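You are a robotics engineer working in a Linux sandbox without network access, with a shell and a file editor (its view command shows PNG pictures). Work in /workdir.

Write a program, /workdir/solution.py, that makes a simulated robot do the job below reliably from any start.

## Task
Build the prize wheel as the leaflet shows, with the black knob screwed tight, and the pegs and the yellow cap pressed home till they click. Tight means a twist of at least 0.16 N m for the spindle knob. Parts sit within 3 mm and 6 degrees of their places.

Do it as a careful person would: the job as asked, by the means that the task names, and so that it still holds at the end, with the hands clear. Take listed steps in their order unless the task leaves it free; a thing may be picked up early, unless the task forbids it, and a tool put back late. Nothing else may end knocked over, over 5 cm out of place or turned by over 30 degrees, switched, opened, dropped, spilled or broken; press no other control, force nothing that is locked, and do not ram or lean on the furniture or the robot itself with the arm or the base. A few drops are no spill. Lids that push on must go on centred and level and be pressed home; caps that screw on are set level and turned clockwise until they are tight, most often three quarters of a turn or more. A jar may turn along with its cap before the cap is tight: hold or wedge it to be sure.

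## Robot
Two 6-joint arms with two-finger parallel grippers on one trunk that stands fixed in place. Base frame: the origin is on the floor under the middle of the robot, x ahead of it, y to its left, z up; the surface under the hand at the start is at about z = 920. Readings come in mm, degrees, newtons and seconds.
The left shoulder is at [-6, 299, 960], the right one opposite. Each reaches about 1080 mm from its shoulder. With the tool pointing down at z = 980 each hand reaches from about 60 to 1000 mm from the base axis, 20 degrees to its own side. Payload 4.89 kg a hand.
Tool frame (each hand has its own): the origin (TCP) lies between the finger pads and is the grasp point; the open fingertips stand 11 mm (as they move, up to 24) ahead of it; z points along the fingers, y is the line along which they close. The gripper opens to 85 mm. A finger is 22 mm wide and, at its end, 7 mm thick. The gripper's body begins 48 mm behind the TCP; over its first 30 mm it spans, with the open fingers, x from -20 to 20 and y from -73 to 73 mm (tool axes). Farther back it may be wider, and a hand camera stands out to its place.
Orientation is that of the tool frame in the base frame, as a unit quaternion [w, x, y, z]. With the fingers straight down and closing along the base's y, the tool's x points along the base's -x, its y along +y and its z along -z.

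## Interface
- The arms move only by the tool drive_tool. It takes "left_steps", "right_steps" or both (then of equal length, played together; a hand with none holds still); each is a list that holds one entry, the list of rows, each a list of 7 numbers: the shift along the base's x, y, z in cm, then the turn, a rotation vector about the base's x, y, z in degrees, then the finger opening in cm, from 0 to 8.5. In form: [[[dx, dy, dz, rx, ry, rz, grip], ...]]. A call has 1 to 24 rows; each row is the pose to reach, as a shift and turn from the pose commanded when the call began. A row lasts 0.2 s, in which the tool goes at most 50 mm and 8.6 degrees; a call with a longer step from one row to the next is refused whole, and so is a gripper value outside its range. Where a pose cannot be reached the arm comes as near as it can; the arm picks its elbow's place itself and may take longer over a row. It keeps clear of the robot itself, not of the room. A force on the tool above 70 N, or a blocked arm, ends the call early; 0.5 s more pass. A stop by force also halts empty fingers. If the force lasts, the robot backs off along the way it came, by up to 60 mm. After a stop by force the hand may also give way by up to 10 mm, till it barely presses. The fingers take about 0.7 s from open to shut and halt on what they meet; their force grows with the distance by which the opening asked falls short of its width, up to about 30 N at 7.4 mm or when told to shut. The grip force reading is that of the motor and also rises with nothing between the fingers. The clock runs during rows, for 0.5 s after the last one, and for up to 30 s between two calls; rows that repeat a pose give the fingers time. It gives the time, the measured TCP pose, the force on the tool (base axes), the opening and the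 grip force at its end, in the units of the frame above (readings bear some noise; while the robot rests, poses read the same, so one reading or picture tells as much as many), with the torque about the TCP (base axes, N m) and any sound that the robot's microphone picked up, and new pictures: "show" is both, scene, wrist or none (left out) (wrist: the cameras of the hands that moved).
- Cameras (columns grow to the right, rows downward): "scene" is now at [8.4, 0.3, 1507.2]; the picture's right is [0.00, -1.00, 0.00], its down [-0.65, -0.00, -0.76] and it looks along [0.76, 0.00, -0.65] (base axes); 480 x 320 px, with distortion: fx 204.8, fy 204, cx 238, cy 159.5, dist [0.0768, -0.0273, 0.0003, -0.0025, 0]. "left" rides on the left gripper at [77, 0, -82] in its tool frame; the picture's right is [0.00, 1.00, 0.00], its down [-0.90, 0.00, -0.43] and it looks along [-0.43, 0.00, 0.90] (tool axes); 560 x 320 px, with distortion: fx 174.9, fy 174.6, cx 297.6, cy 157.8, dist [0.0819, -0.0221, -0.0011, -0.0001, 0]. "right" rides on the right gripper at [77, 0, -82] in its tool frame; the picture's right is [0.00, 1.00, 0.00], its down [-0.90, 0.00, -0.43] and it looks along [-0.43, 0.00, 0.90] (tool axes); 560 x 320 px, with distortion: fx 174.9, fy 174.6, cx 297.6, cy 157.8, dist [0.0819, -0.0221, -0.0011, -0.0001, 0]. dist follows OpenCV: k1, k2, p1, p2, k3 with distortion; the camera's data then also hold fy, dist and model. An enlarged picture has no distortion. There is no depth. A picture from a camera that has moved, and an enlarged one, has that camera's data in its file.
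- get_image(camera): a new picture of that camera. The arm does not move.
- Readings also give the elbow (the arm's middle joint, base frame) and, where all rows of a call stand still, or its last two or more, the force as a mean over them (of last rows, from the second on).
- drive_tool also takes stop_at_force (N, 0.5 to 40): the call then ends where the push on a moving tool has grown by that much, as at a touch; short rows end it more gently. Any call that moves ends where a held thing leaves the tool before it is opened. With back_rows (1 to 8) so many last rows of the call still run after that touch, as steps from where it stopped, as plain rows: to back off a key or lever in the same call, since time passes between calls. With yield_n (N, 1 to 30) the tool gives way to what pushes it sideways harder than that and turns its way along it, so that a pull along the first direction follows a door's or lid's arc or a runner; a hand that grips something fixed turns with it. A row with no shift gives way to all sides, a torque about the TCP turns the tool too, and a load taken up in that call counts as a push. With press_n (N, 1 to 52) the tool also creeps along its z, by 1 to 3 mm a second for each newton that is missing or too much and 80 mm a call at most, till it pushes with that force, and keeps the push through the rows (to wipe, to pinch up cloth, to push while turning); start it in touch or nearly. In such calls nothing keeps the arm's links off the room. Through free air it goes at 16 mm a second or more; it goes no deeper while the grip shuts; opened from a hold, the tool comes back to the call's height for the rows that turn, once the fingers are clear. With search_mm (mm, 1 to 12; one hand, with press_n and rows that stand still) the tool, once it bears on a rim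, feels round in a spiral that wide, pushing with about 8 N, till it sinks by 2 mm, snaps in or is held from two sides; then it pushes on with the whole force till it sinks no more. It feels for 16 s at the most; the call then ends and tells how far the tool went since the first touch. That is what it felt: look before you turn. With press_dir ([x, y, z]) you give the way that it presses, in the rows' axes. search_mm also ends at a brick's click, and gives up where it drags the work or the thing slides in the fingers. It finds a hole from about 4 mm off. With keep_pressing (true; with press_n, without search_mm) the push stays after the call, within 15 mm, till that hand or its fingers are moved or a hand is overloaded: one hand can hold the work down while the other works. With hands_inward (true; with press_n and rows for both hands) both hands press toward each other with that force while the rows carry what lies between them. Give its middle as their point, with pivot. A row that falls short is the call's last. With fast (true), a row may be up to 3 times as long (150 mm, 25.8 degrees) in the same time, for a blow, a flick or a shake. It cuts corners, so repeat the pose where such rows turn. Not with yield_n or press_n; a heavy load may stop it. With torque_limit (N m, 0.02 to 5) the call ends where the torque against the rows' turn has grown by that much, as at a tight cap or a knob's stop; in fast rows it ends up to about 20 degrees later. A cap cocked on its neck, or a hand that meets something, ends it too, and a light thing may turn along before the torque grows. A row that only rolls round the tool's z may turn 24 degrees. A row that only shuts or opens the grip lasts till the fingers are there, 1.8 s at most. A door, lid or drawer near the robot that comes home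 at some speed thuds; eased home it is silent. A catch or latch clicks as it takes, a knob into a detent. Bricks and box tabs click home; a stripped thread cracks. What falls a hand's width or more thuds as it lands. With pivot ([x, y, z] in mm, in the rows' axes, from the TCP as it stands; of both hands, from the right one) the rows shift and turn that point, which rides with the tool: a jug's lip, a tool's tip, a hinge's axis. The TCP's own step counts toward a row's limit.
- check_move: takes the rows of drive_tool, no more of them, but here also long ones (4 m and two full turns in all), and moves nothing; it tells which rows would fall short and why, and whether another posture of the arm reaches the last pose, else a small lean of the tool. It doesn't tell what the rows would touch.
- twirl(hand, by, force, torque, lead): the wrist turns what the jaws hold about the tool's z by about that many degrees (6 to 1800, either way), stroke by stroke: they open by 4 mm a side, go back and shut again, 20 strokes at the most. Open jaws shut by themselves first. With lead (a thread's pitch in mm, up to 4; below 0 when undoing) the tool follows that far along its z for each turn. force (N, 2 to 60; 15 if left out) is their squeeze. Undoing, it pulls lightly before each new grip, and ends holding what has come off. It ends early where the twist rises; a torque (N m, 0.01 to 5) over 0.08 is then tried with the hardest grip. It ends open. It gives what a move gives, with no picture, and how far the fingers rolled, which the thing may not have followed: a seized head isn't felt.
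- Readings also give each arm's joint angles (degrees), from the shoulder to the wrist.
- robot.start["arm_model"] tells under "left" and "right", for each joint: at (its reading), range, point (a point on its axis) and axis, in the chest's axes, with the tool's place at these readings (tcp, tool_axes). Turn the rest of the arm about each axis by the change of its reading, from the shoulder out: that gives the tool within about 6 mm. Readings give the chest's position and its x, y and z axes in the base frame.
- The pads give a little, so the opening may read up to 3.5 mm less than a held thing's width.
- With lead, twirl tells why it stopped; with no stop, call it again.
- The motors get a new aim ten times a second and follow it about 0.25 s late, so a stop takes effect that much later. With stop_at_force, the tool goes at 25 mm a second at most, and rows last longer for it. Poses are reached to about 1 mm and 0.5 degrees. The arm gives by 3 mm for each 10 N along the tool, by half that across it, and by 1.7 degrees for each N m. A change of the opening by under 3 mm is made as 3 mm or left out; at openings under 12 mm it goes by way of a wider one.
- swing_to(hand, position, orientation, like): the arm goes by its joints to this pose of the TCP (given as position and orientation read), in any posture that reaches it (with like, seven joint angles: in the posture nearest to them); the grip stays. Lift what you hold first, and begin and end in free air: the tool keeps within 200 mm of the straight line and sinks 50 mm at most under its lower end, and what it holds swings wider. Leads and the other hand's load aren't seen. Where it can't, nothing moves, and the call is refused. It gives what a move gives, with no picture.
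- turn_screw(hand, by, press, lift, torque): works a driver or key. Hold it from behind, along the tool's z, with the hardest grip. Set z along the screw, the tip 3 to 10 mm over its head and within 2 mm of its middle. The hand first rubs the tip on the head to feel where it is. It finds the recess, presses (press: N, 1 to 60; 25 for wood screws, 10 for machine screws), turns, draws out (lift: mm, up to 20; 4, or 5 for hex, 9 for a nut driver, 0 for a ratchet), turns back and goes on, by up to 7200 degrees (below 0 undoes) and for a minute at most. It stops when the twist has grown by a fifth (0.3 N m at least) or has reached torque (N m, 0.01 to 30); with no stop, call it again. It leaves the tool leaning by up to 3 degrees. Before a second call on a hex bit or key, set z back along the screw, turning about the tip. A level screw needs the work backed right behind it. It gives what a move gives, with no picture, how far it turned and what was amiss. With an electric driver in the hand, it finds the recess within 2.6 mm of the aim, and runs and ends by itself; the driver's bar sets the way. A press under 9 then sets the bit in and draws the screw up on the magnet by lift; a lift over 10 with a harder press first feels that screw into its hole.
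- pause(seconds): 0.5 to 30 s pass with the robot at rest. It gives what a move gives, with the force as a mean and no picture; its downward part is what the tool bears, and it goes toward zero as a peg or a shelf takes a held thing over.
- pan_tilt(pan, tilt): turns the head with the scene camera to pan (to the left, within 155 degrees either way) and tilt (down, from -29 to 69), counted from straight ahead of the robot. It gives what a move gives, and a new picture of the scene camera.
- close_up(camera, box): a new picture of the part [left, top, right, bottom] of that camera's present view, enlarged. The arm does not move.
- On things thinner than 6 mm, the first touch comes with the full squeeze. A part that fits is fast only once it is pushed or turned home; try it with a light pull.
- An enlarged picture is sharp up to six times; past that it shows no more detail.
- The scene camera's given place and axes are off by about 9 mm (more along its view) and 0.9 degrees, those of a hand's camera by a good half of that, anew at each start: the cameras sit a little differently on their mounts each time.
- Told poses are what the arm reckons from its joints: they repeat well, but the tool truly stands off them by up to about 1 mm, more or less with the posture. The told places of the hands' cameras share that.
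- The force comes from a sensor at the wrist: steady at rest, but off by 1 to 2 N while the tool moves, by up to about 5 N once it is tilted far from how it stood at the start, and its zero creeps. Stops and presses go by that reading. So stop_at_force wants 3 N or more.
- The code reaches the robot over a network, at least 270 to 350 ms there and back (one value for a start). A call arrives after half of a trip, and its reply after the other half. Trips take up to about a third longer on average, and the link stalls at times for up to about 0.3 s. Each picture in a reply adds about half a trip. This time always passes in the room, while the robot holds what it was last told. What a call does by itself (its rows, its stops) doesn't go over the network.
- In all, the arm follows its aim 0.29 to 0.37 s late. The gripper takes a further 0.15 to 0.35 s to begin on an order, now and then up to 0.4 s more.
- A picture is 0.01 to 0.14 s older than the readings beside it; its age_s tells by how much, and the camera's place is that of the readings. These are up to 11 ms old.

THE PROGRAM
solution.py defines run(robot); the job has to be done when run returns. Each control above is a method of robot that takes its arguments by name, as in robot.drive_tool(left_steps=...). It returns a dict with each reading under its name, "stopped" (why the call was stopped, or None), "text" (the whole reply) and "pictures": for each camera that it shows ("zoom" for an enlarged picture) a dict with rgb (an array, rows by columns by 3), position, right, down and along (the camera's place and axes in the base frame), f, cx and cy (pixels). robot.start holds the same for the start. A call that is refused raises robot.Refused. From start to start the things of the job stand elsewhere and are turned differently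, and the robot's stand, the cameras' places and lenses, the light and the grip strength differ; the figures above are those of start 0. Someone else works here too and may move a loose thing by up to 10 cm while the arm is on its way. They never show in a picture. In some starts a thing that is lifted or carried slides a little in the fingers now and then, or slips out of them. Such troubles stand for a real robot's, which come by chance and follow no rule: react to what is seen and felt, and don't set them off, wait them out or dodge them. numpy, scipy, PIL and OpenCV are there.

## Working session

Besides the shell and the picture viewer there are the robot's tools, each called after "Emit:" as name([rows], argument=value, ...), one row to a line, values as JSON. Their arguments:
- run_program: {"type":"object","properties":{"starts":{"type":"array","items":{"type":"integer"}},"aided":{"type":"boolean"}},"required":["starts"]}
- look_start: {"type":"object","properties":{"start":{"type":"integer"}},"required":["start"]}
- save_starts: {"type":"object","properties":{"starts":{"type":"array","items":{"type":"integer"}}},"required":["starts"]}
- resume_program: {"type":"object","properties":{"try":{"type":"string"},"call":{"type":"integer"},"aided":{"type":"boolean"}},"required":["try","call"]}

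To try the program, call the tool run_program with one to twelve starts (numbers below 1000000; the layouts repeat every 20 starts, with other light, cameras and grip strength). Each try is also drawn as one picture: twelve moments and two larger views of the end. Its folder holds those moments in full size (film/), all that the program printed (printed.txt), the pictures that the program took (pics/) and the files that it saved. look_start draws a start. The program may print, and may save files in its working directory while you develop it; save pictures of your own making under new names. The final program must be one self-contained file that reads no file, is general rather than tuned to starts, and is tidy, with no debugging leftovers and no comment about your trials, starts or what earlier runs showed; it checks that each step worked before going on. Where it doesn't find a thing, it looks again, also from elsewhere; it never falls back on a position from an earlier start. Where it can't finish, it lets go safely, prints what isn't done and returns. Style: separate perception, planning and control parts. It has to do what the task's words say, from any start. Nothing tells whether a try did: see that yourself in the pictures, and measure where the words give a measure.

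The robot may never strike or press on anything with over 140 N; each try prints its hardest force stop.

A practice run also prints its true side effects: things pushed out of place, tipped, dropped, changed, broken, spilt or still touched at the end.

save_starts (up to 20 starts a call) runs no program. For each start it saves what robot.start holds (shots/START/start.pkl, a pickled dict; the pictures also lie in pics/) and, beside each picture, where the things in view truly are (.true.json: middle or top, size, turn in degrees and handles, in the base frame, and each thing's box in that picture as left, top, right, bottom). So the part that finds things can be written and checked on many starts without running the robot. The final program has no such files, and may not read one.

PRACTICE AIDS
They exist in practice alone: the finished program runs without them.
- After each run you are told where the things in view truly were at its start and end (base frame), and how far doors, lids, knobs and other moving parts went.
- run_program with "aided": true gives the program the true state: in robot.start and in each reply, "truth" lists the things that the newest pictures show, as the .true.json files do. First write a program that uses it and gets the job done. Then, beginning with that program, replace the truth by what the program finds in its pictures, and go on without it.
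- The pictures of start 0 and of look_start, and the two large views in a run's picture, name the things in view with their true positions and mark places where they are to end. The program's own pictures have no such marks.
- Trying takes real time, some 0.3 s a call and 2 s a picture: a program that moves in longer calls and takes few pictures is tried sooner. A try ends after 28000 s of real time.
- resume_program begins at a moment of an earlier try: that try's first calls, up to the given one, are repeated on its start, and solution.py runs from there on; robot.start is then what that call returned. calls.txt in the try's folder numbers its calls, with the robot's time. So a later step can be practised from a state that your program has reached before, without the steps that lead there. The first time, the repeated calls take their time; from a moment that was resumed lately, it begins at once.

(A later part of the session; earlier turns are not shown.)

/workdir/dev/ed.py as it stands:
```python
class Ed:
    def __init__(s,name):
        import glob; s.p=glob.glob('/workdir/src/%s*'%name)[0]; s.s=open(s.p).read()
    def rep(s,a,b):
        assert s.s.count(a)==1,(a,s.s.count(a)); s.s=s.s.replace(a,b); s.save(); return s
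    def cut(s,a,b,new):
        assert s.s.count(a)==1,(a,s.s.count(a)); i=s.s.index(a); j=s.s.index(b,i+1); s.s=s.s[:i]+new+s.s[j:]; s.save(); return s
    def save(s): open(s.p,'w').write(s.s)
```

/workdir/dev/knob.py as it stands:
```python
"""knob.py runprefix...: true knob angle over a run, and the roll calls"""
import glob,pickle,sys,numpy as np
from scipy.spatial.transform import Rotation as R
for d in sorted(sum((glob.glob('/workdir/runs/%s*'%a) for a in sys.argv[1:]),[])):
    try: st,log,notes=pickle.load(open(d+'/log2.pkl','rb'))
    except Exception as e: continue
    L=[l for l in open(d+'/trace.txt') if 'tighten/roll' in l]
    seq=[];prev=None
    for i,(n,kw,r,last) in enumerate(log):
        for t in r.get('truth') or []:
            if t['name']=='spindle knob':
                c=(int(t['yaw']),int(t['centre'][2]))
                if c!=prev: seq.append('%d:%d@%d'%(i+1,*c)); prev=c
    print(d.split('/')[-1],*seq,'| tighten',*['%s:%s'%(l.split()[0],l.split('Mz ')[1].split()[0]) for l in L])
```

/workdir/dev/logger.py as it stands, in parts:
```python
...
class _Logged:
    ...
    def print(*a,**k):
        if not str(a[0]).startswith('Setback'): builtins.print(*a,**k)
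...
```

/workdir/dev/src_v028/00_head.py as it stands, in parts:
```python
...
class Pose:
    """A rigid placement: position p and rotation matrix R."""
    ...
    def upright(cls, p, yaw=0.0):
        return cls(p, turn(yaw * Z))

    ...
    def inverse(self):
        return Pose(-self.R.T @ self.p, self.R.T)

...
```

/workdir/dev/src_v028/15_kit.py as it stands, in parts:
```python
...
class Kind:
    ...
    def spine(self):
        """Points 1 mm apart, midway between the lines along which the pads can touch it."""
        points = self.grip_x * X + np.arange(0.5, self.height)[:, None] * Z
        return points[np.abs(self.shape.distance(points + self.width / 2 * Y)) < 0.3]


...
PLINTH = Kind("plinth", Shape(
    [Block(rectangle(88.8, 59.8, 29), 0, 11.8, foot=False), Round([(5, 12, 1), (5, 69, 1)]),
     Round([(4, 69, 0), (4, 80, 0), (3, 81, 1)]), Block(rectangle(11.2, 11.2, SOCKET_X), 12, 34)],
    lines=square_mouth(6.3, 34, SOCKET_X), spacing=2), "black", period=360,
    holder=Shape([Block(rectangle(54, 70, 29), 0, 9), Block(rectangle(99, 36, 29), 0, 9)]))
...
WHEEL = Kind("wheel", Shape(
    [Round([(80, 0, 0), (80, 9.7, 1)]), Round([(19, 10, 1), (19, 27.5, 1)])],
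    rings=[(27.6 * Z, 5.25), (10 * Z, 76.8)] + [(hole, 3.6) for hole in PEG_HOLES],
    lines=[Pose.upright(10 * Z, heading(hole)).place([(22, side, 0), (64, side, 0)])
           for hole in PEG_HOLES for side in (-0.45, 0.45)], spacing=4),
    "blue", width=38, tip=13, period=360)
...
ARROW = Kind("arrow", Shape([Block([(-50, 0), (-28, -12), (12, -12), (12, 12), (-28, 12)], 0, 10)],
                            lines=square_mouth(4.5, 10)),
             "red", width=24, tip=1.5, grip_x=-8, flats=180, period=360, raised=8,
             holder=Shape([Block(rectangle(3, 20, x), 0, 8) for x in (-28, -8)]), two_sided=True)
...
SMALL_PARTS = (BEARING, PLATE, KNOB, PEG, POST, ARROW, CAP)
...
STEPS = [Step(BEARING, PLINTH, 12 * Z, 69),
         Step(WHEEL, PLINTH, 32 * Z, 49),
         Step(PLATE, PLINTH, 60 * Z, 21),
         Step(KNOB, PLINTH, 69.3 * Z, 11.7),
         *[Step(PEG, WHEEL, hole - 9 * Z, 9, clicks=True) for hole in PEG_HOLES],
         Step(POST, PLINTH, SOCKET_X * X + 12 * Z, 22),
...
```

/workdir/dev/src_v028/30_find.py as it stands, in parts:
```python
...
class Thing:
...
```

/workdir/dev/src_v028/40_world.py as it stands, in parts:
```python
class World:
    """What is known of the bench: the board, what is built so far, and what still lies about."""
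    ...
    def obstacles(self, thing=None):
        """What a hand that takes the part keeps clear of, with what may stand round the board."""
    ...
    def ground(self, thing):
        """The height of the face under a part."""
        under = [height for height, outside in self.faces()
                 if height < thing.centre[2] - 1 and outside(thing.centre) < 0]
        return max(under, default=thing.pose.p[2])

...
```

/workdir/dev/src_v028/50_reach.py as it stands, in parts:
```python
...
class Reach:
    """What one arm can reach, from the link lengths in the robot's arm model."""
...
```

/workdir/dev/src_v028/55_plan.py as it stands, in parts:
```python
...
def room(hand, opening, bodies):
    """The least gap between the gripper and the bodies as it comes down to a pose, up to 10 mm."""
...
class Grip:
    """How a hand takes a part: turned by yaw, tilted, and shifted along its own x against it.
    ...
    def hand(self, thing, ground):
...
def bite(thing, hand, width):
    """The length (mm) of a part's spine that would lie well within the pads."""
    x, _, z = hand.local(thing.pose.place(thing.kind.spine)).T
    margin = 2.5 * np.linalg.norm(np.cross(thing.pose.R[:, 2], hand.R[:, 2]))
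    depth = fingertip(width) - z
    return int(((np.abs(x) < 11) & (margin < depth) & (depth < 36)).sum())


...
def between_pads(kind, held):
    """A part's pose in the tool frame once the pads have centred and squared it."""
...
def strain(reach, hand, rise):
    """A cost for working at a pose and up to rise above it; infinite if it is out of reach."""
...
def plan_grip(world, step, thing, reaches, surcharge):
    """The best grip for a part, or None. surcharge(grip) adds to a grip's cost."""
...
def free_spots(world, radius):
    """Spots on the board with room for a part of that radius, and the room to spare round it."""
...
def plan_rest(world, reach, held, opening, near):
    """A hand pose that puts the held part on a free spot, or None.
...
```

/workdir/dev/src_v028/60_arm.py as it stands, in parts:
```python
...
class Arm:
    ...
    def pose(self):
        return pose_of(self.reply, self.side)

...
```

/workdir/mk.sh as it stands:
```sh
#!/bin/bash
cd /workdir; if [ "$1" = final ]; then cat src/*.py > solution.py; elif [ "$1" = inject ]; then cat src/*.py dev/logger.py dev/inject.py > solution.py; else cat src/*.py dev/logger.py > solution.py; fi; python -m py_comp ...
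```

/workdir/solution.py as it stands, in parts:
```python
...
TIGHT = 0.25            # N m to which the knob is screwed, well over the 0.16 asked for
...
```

```bash
cd /workdir/dev; ls; cat > pl.py <<'E'
import sys,pickle,glob,numpy as np
src=''.join(open(f).read() for f in sorted(glob.glob('/workdir/src/*.py')))
exec(compile(src,'sol','exec'))
np.set_printoptions(suppress=True,precision=1,legacy='1.25')
K={k.name:k for k in (PLINTH,WHEEL)+SMALL_PARTS}
def load(run,call):
    d='/workdir/runs/'+run
    S=[s for s in pickle.load(open(d+'/snaps.pkl','rb')) if s['call']<=call][-1]
    st=pickle.load(open(d+'/log2.pkl','rb'))[0]
    w=World(); w.level=S['level']; b=S['board']; w.board=(Pose(b[0],b[1]),b[2],b[3]); w.strays={K[n] for n in S['strays']}
    for n in('built','loose','holders'): setattr(w,n,[Thing(K[t[0]],Pose(t[1],t[2]),t[3],None,t[4]) for t in S[n]])
    reaches={s:Reach(st['arm_model'][s],np.array(st['chest position'])) for s in('left','right')}
    return w,reaches
E
python - <<'E'
from pl import *
w,reaches=load('029_start48',373)
t=[t for t in w.loose if t.kind is ARROW][0]
print(t.pose.p,t.pose.yaw,t.pose.lean,reaches['right'].roll_limit)
for h in w.holders: print(h.kind.name,h.pose.p,round(h.pose.yaw))
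B=w.obstacles(t); g0=w.ground(t)
for yaw in (0,180):
  for shift in (0,-7,7,-12,12):
    for tilt in (0,):
        g=Grip(yaw,tilt,shift,gap=3.5); h=g.hand(t,g0)
        print(yaw,shift,h.p,'bite',bite(t,h,24),'strain',[round(strain(r,h,70),1) for r in reaches.values()],'room',round(room(h,31,B),1),[(i,round(room(h,31,[b]),1)) for i,b in enumerate(B) if room(h,31,[b])<5])
E
python show.py 029_start48 92 --raw=1 --cols=1 --k=1 >/dev/null
```

```text
aid.py
arm_geo.py
around.py
base.py
crop.py
e1.py
e2.py
e3.py
e4.py
e5.py
e6.py
ed.py
ev.py
ev_b2.pkl
ev_b3.pkl
ev_base.pkl
evl.py
exp_drop.py
fails.py
fallen.py
gaps.py
inject.py
knob.py
lib.py
logger.py
m1.py
m2.py
m3.py
m4.py
replay.py
show.py
src_v018
src_v023
src_v024
src_v025
src_v028
summ.py
t1.py
t10.py
t11.py
t12.py
t13.py
t14.py
t2.py
t20.py
t21.py
t22.py
t3.py
t4.py
t5.py
t6.py
t7.py
t8.py
t9.py
tr.sh
truth.py
vis0.py
why.py
[ 756.2 -151.6  940.2] -10.896169853038515 1.4787793334710982e-06 169.0
plinth [593.2  51.3 939.2] 0
peg [ 543.6 -208.6  939.2] 0
arrow [ 773.1 -188.5  940.2] 0
peg [ 598.4 -208.7  939.2] 0
peg [ 599.  -108.8  939.2] 0
peg [ 543.6 -158.7  939.2] 0
peg [ 544.1 -108.9  939.2] 0
peg [ 598.6 -158.8  939.2] 0
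post [ 759.1 -108.6  940.2] 1
hub plate [778.7 301.5 939.2] 0
0 0 [ 748.3 -150.1  965.3] bite 8 strain [inf, 3.1] room -1.9 [(15, -1.9), (21, 0.5)]
0 -7 [ 755.2 -151.4  965.3] bite 8 strain [inf, 3.2] room -1.6 [(15, -1.6), (21, 1.2)]
0 7 [ 741.4 -148.7  965.3] bite 8 strain [inf, 3.1] room -2.2 [(15, -2.2), (21, 0.4)]
0 -12 [ 760.1 -152.3  965.3] bite 0 strain [inf, 3.2] room -2.2 [(15, -2.2), (21, 2.2)]
0 12 [ 736.5 -147.8  965.3] bite 0 strain [inf, 3.1] room -0.9 [(15, -0.9), (21, 0.7)]
180 0 [ 748.3 -150.1  965.3] bite 8 strain [inf, 4.2] room -1.9 [(15, -1.9), (21, 0.5)]
180 -7 [ 741.4 -148.7  965.3] bite 8 strain [inf, 4.2] room -2.2 [(15, -2.2), (21, 0.4)]
180 7 [ 755.2 -151.4  965.3] bite 8 strain [inf, 4.2] room -1.6 [(15, -1.6), (21, 1.2)]
180 -12 [ 736.5 -147.8  965.3] bite 0 strain [inf, 4.2] room -0.9 [(15, -0.9), (21, 0.7)]
180 12 [ 760.1 -152.3  965.3] bite 0 strain [inf, 4.3] room -2.2 [(15, -2.2), (21, 2.2)]
```

View /workdir/a.png

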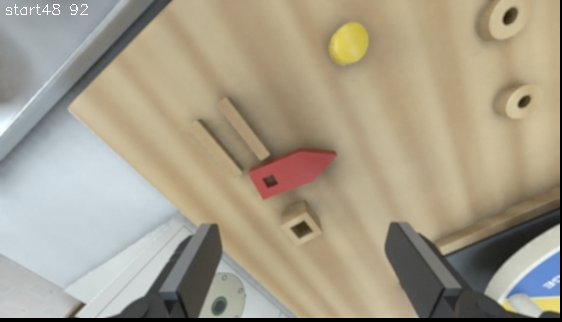

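```bash
cd /workdir/dev; python - <<'E'
from ed import Ed
Ed('15').rep("""        points = self.grip_x * X + np.arange(0.5, self.height)[:, None] * Z
""","""        points = np.array([*product((self.grip_x, self.grip_x - 14), [0],
                                    np.arange(0.5, self.height))])
""")
Ed('55').rep("askew = (kind is WHEEL) * abs(","askew = (kind.period == 360) * abs(")
E
python - <<'E'
from pl import *
for k in K.values(): print(k.name,len(k.spine),set(k.spine[:,0]))
step=[s for s in STEPS if s.kind is ARROW][0]
for run,call in(('029_start48',373),('029_start55',411),('029_start55',424)):
    w,reaches=load(run,call)
    t=[t for t in w.loose if t.kind is ARROW][0]
    for i in range(4):
        g=plan_grip(w,step,t,reaches,lambda g:1.5*(g.side!='right'))
        print(run,t.centre,round(t.pose.yaw),g)
        if not g or g.direct: break
        h=g.hand(t,w.ground(t)); held=Thing(ARROW,between_pads(ARROW,h.inverse()@t.pose)); w.loose.remove(t)
        r=plan_rest(w,reaches[g.side],held,38,h.p); p=r@held.pose
        t=Thing(ARROW,Pose.upright([*p.p[:2],w.level],p.yaw)); w.loose.append(t)
# arrow lying flat anywhere, any way round: how many regrips until it can be seated?
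rng=np.random.default_rng(0); res=Counter()
for n in range(40):
    w,reaches=load(('029_start48','029_start55')[n%2],(373,411)[n%2])
    w.loose=[t for t in w.loose if t.kind is not ARROW]
    spots=[s for s,_ in free_spots(w,28)]; s=spots[rng.integers(len(spots))]
    t=Thing(ARROW,Pose.upright(s,rng.uniform(0,360))@Pose(-ARROW.middle*[1,1,0])); w.loose.append(t); first=(t.centre,round(t.pose.yaw))
    for i in range(5):
        g=plan_grip(w,step,t,reaches,lambda g:1.5*(g.side!='right'))
        if not g or g.direct: break
        h=g.hand(t,w.ground(t)); held=Thing(ARROW,between_pads(ARROW,h.inverse()@t.pose)); w.loose.remove(t)
        r=plan_rest(w,reaches[g.side],held,38,h.p); p=r@held.pose
        t=Thing(ARROW,Pose.upright([*p.p[:2],w.level],p.yaw)); w.loose.append(t)
    key=(i,'none' if not g else 'ok' if g.direct else 'loop'); res[key]+=1
    if key[1]!='ok': print(key,first)
print(res)
E
```

```text
plinth 0 set()
wheel 19 {0.0, -14.0}
bearing 20 {0.0}
hub plate 8 {0.0}
knob 14 {0.0}
peg 21 {0.0}
post 59 {0.0}
arrow 20 {-8.0, -22.0}
cap 14 {0.0}
029_start48 [ 740.1 -148.5  945.2] -11 Grip(yaw=0, tilt=0, shift=20, direct=False, endwise=False, side='right', gap=7.0)
029_start48 [686.3 -94.1 945.2] 0 Grip(yaw=0, tilt=0, shift=0.0, direct=True, endwise=False, side='right', gap=7.0)
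029_start55 [847.3  51.9 945.4] -100 Grip(yaw=180, tilt=30, shift=0.0, direct=False, endwise=False, side='right', gap=3.5)
029_start55 [778.4 -46.6 945.4] -60 Grip(yaw=0, tilt=10, shift=0.0, direct=True, endwise=False, side='left', gap=7.0)
029_start55 [779.4 -46.9 945.4] -150 Grip(yaw=180, tilt=0, shift=0.0, direct=False, endwise=False, side='right', gap=7.0)
029_start55 [778.4 -46.6 945.4] 0 Grip(yaw=0, tilt=10, shift=0.0, direct=True, endwise=False, side='left', gap=7.0)
Counter({(0, 'ok'): 35, (1, 'ok'): 5})
```

```bash
cd /workdir; ./mk.sh inject; echo "_P.update(peg=0,default=0,lift=0,noclick=0,slide=0,arrow=2.0,cap=.5,limit=2)" >> solution.py; python -m py_compile solution.py && echo ok
```

```text
2511 solution.py
ok
```

Emit:
run_program(starts=[56,57,58], aided=true)

```text
start 56: the program ran to its end; ended at 799 s after 387 calls; force stops 0; side effects: none; picture: runs/030_start56/film.png
truly, at the start (base frame, mm): brass bearing middle [778.0, 222.0, 950.0], turned -90.0 degrees; painted wheel middle [608.0, 257.0, 954.0], turned -90.0 degrees; hub plate middle [778.0, 302.0, 952.0], turned -90.0 degrees; pointer post middle [758.0, -108.0, 980.0], turned -90.0 degrees; pointer arrow middle [754.0, -188.0, 953.0], turned -90.0 degrees; wheel peg middle [543.0, -108.0, 956.0], turned -90.0 degrees; wheel peg middle [543.0, -158.0, 956.0], turned -90.0 degrees; wheel peg middle [543.0, -208.0, 956.0], turned -90.0 degrees; wheel peg middle [598.0, -108.0, 956.0], turned -90.0 degrees; wheel peg middle [598.0, -158.0, 956.0], turned -90.0 degrees; wheel peg middle [598.0, -208.0, 956.0], turned -90.0 degrees; spindle knob middle [673.0, -113.0, 951.0], turned -90.0 degrees; pointer cap middle [673.0, -193.0, 948.0], turned -90.0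 degrees; wheel plinth middle [622.0, 52.0, 980.0], turned -90.0 degrees; prize wheel board middle [668.0, 52.0, 939.0], turned -90.0 degrees; dinner bun middle [790.0, -345.0, 942.0]
truly, at the end (base frame, mm): brass bearing middle [593.0, 52.0, 962.0], turned -106.0 degrees; painted wheel middle [593.0, 52.0, 986.0], turned -90.0 degrees; hub plate middle [593.0, 52.0, 1004.0], turned -128.0 degrees; pointer arrow middle [675.0, 52.0, 1017.0], turned -90.0 degrees; wheel peg middle [592.0, 120.0, 989.0], turned -40.0 degrees; wheel peg middle [534.0, 18.0, 989.0], turned -59.0 degrees; wheel peg middle [652.0, 19.0, 989.0], turned -90.0 degrees; wheel peg middle [651.0, 86.0, 989.0], turned -83.0 degrees; wheel peg middle [534.0, 86.0, 989.0], turned -58.0 degrees; wheel peg middle [593.0, -16.0, 989.0], turned -60.0 degrees; spindle knob middle [593.0, 52.0, 1021.0], turned -89.0 degrees; pointer cap middle [695.0, 52.0, 1031.0], turned -91.0 degrees; measuring cup middle [639.0, 480.0, 950.0], turned 110.0 degrees; wooden spoon middle [555.0, 693.0, 926.0], turned 86.0 degrees; pie plate middle [660.0, 720.0, 932.0], turned 90.0 degrees; soup bowl middle [795.0, 460.0, 947.0], turned 90.0 degrees
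The prize wheel is built.
t 798.9

start 57: the program ran to its end; ended at 926 s after 431 calls; force stops 0; side effects: none; picture: runs/030_start57/film.png
truly, at the start (base frame, mm): brass bearing middle [828.0, 272.0, 950.0], turned -90.0 degrees; painted wheel middle [658.0, 307.0, 954.0], turned -90.0 degrees; hub plate middle [828.0, 352.0, 952.0], turned -90.0 degrees; pointer post middle [808.0, -58.0, 980.0], turned -90.0 degrees; pointer arrow middle [804.0, -138.0, 953.0], turned -90.0 degrees; wheel peg middle [593.0, -58.0, 956.0], turned -90.0 degrees; wheel peg middle [593.0, -108.0, 956.0], turned -90.0 degrees; wheel peg middle [593.0, -158.0, 956.0], turned -90.0 degrees; wheel peg middle [648.0, -58.0, 956.0], turned -90.0 degrees; wheel peg middle [648.0, -108.0, 956.0], turned -90.0 degrees; wheel peg middle [648.0, -158.0, 956.0], turned -90.0 degrees; spindle knob middle [723.0, -63.0, 951.0], turned -90.0 degrees; pointer cap middle [723.0, -143.0, 948.0], turned -90.0 degrees; wheel plinth middle [672.0, 102.0, 980.0], turned -90.0 degrees; prize wheel board middle [718.0, 102.0, 939.0], turned -90.0 degrees; measuring cup middle [689.0, 530.0, 950.0], turned 110.0 degrees
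truly, at the end (base frame, mm): brass bearing middle [643.0, 102.0, 962.0], turned -99.0 degrees; painted wheel middle [642.0, 102.0, 986.0], turned -90.0 degrees; hub plate middle [642.0, 102.0, 1004.0], turned -108.0 degrees; pointer arrow middle [725.0, 101.0, 1016.0], turned -89.0 degrees; wheel peg middle [643.0, 170.0, 989.0], turned -60.0 degrees; wheel peg middle [583.0, 68.0, 989.0], turned -75.0 degrees; wheel peg middle [701.0, 67.0, 989.0], turned -59.0 degrees; wheel peg middle [702.0, 135.0, 989.0], turned -73.0 degrees; wheel peg middle [584.0, 136.0, 989.0], turned -73.0 degrees; wheel peg middle [642.0, 34.0, 989.0], turned -104.0 degrees; spindle knob middle [643.0, 102.0, 1021.0], turned -75.0 degrees; pointer cap middle [744.0, 102.0, 1031.0], turned -66.0 degrees; measuring cup middle [689.0, 530.0, 950.0], turned 110.0 degrees; wooden spoon middle [605.0, 743.0, 926.0], turned 86.0 degrees; pie plate middle [710.0, 770.0, 932.0], turned 90.0 degrees; soup bowl middle [845.0, 510.0, 947.0], turned 90.0 degrees
The prize wheel is built.
t 926.3

start 58: the program ran to its end; ended at 689 s after 335 calls; force stops 0; side effects: none; picture: runs/030_start58/film.png
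truly, at the start (base frame, mm): brass bearing middle [778.0, 322.0, 950.0], turned -90.0 degrees; painted wheel middle [608.0, 357.0, 954.0], turned -90.0 degrees; hub plate middle [778.0, 402.0, 952.0], turned -90.0 degrees; pointer post middle [758.0, -8.0, 980.0], turned -90.0 degrees; pointer arrow middle [754.0, -88.0, 953.0], turned -90.0 degrees; wheel peg middle [543.0, -8.0, 956.0], turned -90.0 degrees; wheel peg middle [543.0, -58.0, 956.0], turned -90.0 degrees; wheel peg middle [543.0, -108.0, 956.0], turned -90.0 degrees; wheel peg middle [598.0, -8.0, 956.0], turned -90.0 degrees; wheel peg middle [598.0, -58.0, 956.0], turned -90.0 degrees; wheel peg middle [598.0, -108.0, 956.0], turned -90.0 degrees; spindle knob middle [673.0, -13.0, 951.0], turned -90.0 degrees; pointer cap middle [673.0, -93.0, 948.0], turned -90.0 degrees; wheel plinth middle [622.0, 152.0, 980.0], turned -90.0 degrees; prize wheel board middle [668.0, 152.0, 939.0], turned -90.0 degrees; measuring cup middle [639.0, 580.0, 950.0], turned 110.0 degrees
truly, at the end (base frame, mm): brass bearing middle [593.0, 152.0, 962.0], turned -102.0 degrees; painted wheel middle [593.0, 152.0, 986.0], turned -87.0 degrees; hub plate middle [593.0, 152.0, 1004.0], turned -117.0 degrees; pointer post middle [695.0, 152.0, 992.0], turned -90.0 degrees; pointer arrow middle [675.0, 152.0, 1016.0], turned 90.0 degrees; wheel peg middle [589.0, 220.0, 989.0], turned -57.0 degrees; wheel peg middle [532.0, 182.0, 989.0], turned -71.0 degrees; wheel peg middle [654.0, 122.0, 989.0], turned -71.0 degrees; wheel peg middle [649.0, 189.0, 989.0], turned -72.0 degrees; wheel peg middle [597.0, 84.0, 989.0], turned -56.0 degrees; wheel peg middle [536.0, 115.0, 989.0], turned -70.0 degrees; spindle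 knob middle [593.0, 152.0, 1021.0], turned -69.0 degrees; pointer cap middle [694.0, 152.0, 1031.0], turned -27.0 degrees; measuring cup middle [639.0, 580.0, 950.0], turned 110.0 degrees; wooden spoon middle [555.0, 793.0, 926.0], turned 86.0 degrees; pie plate middle [660.0, 820.0, 932.0], turned 90.0 degrees
The prize wheel is built.
t 688.5
```

```bash
cd /workdir/dev; python summ.py 030 | cut -c1-600; python knob.py 030 | sed 's/.*| tighten/tighten/'; grep -n "def end_for_end" -A8 ../src/30_find.py; grep -n "two_sided" ../src/*.py; ./tr.sh 030_start58 150 262 140 | grep -E "square_wheel|SETBACK|aim \(" | tail -8;  grep -E "fit inspect wheel" ../runs/030_start58/trace.txt | cut -c1-130 | tail -9
```

```text
030_start56 t 798.9 clicks 19 30 19 24 19 24 14 | Mz 0.2 0.26 0.3 | aims ???????????????? | searches 0 | heard []
     159 peg won't go in | 196 peg slipped  | 311 DROP arrow 11 15 | 331 DROP arrow 15 24 | 365 cap slid in fingers
     wheel [593.0, 52.0, 986.0] tilt 0 post [695.0, 52.0, 992.0] tilt 0 arrow [675.0, 52.0, 1017.0] tilt 2 cap [695.0, 52.0, 1031.0] tilt 0
030_start57 t 926.3 clicks 19 24 19 19 30 19 24 | Mz 0.54 | aims ?????????????? | searches 0 | heard []
     28 bearing slipped  | 60 wheel slipped  | 210 peg slipped  | 325 DROP arrow 10 15 | 360 DROP arrow 5 11 | 372 arrow is out of reach or hemmed in | 375 arrow is out of reach or hemmed in | 378 arrow is out of reach or hemmed in | 382 arrow is out of reach or hemmed in
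     wheel [642.0, 102.0, 986.0] tilt 0 post [744.0, 102.0, 992.0] tilt 0 arrow [725.0, 101.0, 1016.0] tilt 2 cap [744.0, 102.0, 1031.0] tilt 0
030_start58 t 688.5 clicks 24 19 19 19 19 38 14 | Mz 0.14 0.15 0.13 0.14 0.25 0.27 | aims ????????????? | searches 0 | heard []
     275 DROP arrow 6 15 | 309 DROP cap 11 15
     wheel [593.0, 152.0, 986.0] tilt 0 post [695.0, 152.0, 992.0] tilt 1 arrow [675.0, 152.0, 1016.0] tilt 178 cap [694.0, 152.0, 1031.0] tilt 1
tighten 108:0.2 109:0.26 110:0.3
tighten 157:0.54
tighten 130:0.14 131:0.15 132:0.13 133:0.14 134:0.25 135:0.27
283:def end_for_end(kind, pose):
284-    """The pose of a lying part, turned round so that its thickest stretch stays in place."""
285-    return pose.turned(180 * Z, pose.place(kind.spine.mean(0)))
286-
287-
288-def explain_fallen(view, pixels, kind, ground, blockers):
289-    """The part of that kind, lying anyhow on the ground, which best explains a patch, or None."""
290-    def judged(rough):
291-        match = fit_fallen(view, kind, rough, ground, blockers)
../src/15_kit.py:20:    two_sided: bool = False     # whether it is the same either way up
../src/15_kit.py:48:               "yellow", width=30, tip=4, two_sided=True)
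../src/15_kit.py:57:             raised=8, two_sided=True)
../src/15_kit.py:71:             holder=Shape([Block(rectangle(3, 20, x), 0, 8) for x in (-28, -8)]), two_sided=True)
../src/30_find.py:246:    if kind.two_sided and pose.lean > 90:
191 finish/square_wheel l [533.8, 185.7, 1009.0] F [3.6, -3.5, 2.1] w 12.9 
203 > aim (([533.7 , 116.86, 972.38]), 15.5, 'held', ([-0.53, -0.86, 38.41]))
209 finish/square_wheel l [534.7, 117.9, 1008.8] F [1.5, -1.2, 3.5] w 12.9 
221 > aim (([592.69, 83.88, 972.38]), 30.1, 'held', ([-0.43, -0.79, 38.02]))
227 finish/square_wheel l [592.7, 84.6, 1008.5] F [1.3, -3.4, 4.8] w 12.9 
239 > aim (([651.17, 117.8 , 972.38]), 15.0, 'held', ([ 0.05, -0.83, 37.82]))
248 finish/square_wheel l [652.7, 118.3, 1004.4] F [3.2, -4.3, 12.0] w 12.9 
260 > aim (([693.31, 151. , 951.38]), -0.2, 'held', ([ 9.31, -1.21, 61.14]))
266    fit inspect wheel pic 61 [591.17 151.1  971.38] [0.  0.  3.6] d [-0.  0.  0.] 1.0
281    fit inspect wheel pic 64 [591.42 150.92 971.38] [0.  0.  3.5] d [-0.03  0.    0.  ] 0.97
281    fit inspect wheel pic 64 [591.42 150.92 971.38] [0.  0.  3.5] d [ 0. -0.  0.] 0.97
300    fit inspect wheel pic 70 [591.46 151.05 971.38] [0.  0.  3.4] d [0.17 0.48 0.  ] 0.99
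300    fit inspect wheel pic 70 [591.46 151.05 971.38] [0.  0.  3.4] d [0. 0. 0.] 0.99
315    fit inspect wheel pic 73 [591.16 151.21 971.38] [0.  0.  3.4] d [-0.   -0.94  0.  ] 0.96
315    fit inspect wheel pic 73 [591.15 151.21 971.38] [0.  0.  3.5] d [-0.01 -0.    0.  ] 0.97
334    fit inspect wheel pic 79 [591.19 151.1  971.38] [0.  0.  3.4] d [-0.05  0.42  0.  ] 1.0
334    fit inspect wheel pic 79 [591.21 151.12 971.38] [0.  0.  3.4] d [0.01 0.01 0.  ] 1.0
```

```bash
cd /workdir/dev; python - <<'E'
import pickle
st,log,notes=pickle.load(open('/workdir/runs/030_start58/log2.pkl','rb'))
prev=None
for i,(n,k,r,last) in enumerate(log):
    for t in r.get('truth') or []:
        if t['name']=='painted wheel':
            c=(t['yaw'],)
            if c!=prev: print(i+1,c,end=' | '); prev=c
E
echo; python - <<'E'
from PIL import Image
import glob
print(glob.glob('/workdir/runs/030_start58/film/*'))
E
```

```text
1 (-90.0,) | 54 (-91.0,) | 63 (-90.0,) | 153 (-91.0,) | 154 (-90.0,) | 169 (-89.0,) | 171 (-90.0,) | 172 (-89.0,) | 192 (-90.0,) | 205 (-89.0,) | 209 (-90.0,) | 224 (-89.0,) | 227 (-90.0,) | 243 (-89.0,) | 245 (-90.0,) | 248 (-89.0,) | 249 (-87.0,) | 
['/workdir/runs/030_start58/film/09_470s.png', '/workdir/runs/030_start58/film/03_99s.png', '/workdir/runs/030_start58/film/10_581s.png', '/workdir/runs/030_start58/film/05_171s.png', '/workdir/runs/030_start58/film/04_133s.png', '/workdir/runs/030_start58/film/00_0s.png', '/workdir/runs/030_start58/film/08_340s.png', '/workdir/runs/030_start58/film/06_214s.png', '/workdir/runs/030_start58/film/11_689s.png', '/workdir/runs/030_start58/film/01_26s.png', '/workdir/runs/030_start58/film/02_55s.png', '/workdir/runs/030_start58/film/07_274s.png']
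```

```bash
cd /workdir/dev; python - <<'E'
from ed import Ed
Ed('70').rep("""            if self.arm.twist > TIGHT:
                return True
""","""            if self.arm.twist > TIGHT:
                print(f"The knob is tight, at {self.arm.twist:.2f} N m.")
                return True
""")
E
cd ..; ./mk.sh final; rm -rf dev/src_v031; cp -r src dev/src_v031; python -m pyflakes solution.py 2>&1 | head; awk 'length>100' solution.py | wc -l; grep -nE "open\(|pickle|truth|LOG|trace|\.load|imread|imwrite|print\(" solution.py; echo; grep -niE "#.*(start|trial|run |runs|earlier|tuned|todo|debug)|\"\"\".*(trial|earlier run|tuned|debug)" solution.py; sed -n 1,45p solution.py; md5sum solution.py
```

```text
2381 solution.py
python3.13: No module named pyflakes
0
2278:                print(f"The knob is tight, at {self.arm.twist:.2f} N m.")
2369:            print(f"Setback: {setback}.")
2377:        print("The prize wheel is built.")
2380:        print(f"Stopped: {trouble}. Not done: {', '.join(left) or 'taking the hands away'}.")

"""Builds the prize wheel in the leaflet's order.

Parts of this file: geometry, the kit's shapes, perception, planning, control, the job.
Lengths are in mm and angles in degrees, in the robot's base frame unless said otherwise.
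"""
from collections import Counter
from contextlib import suppress
from dataclasses import dataclass, field, replace
from functools import cached_property, lru_cache
from itertools import product

import cv2
import numpy as np
from scipy.ndimage import median_filter
from scipy.optimize import least_squares
from scipy.spatial.transform import Rotation


# ======================================================================================
# Geometry
# ======================================================================================

X, Y, Z = np.eye(3)


def turn(vector):
    """Rotation matrix of a rotation vector in degrees."""
    return Rotation.from_rotvec(np.array(vector, float), degrees=True).as_matrix()


def turn_vector(matrix):
    return Rotation.from_matrix(matrix).as_rotvec(degrees=True)


def tipping(axis):
    """The least rotation that takes z to an axis."""
    normal = np.cross(Z, axis)
    angle = np.degrees(np.arctan2(np.linalg.norm(normal), axis[2]))
    return turn(angle * unit(normal + 1e-12 * Y))


def unit(vector):
    return vector / np.linalg.norm(vector, axis=-1, keepdims=True)


de5c89f0ca6cd5aa5f0e15856ca70bf8  solution.py
```

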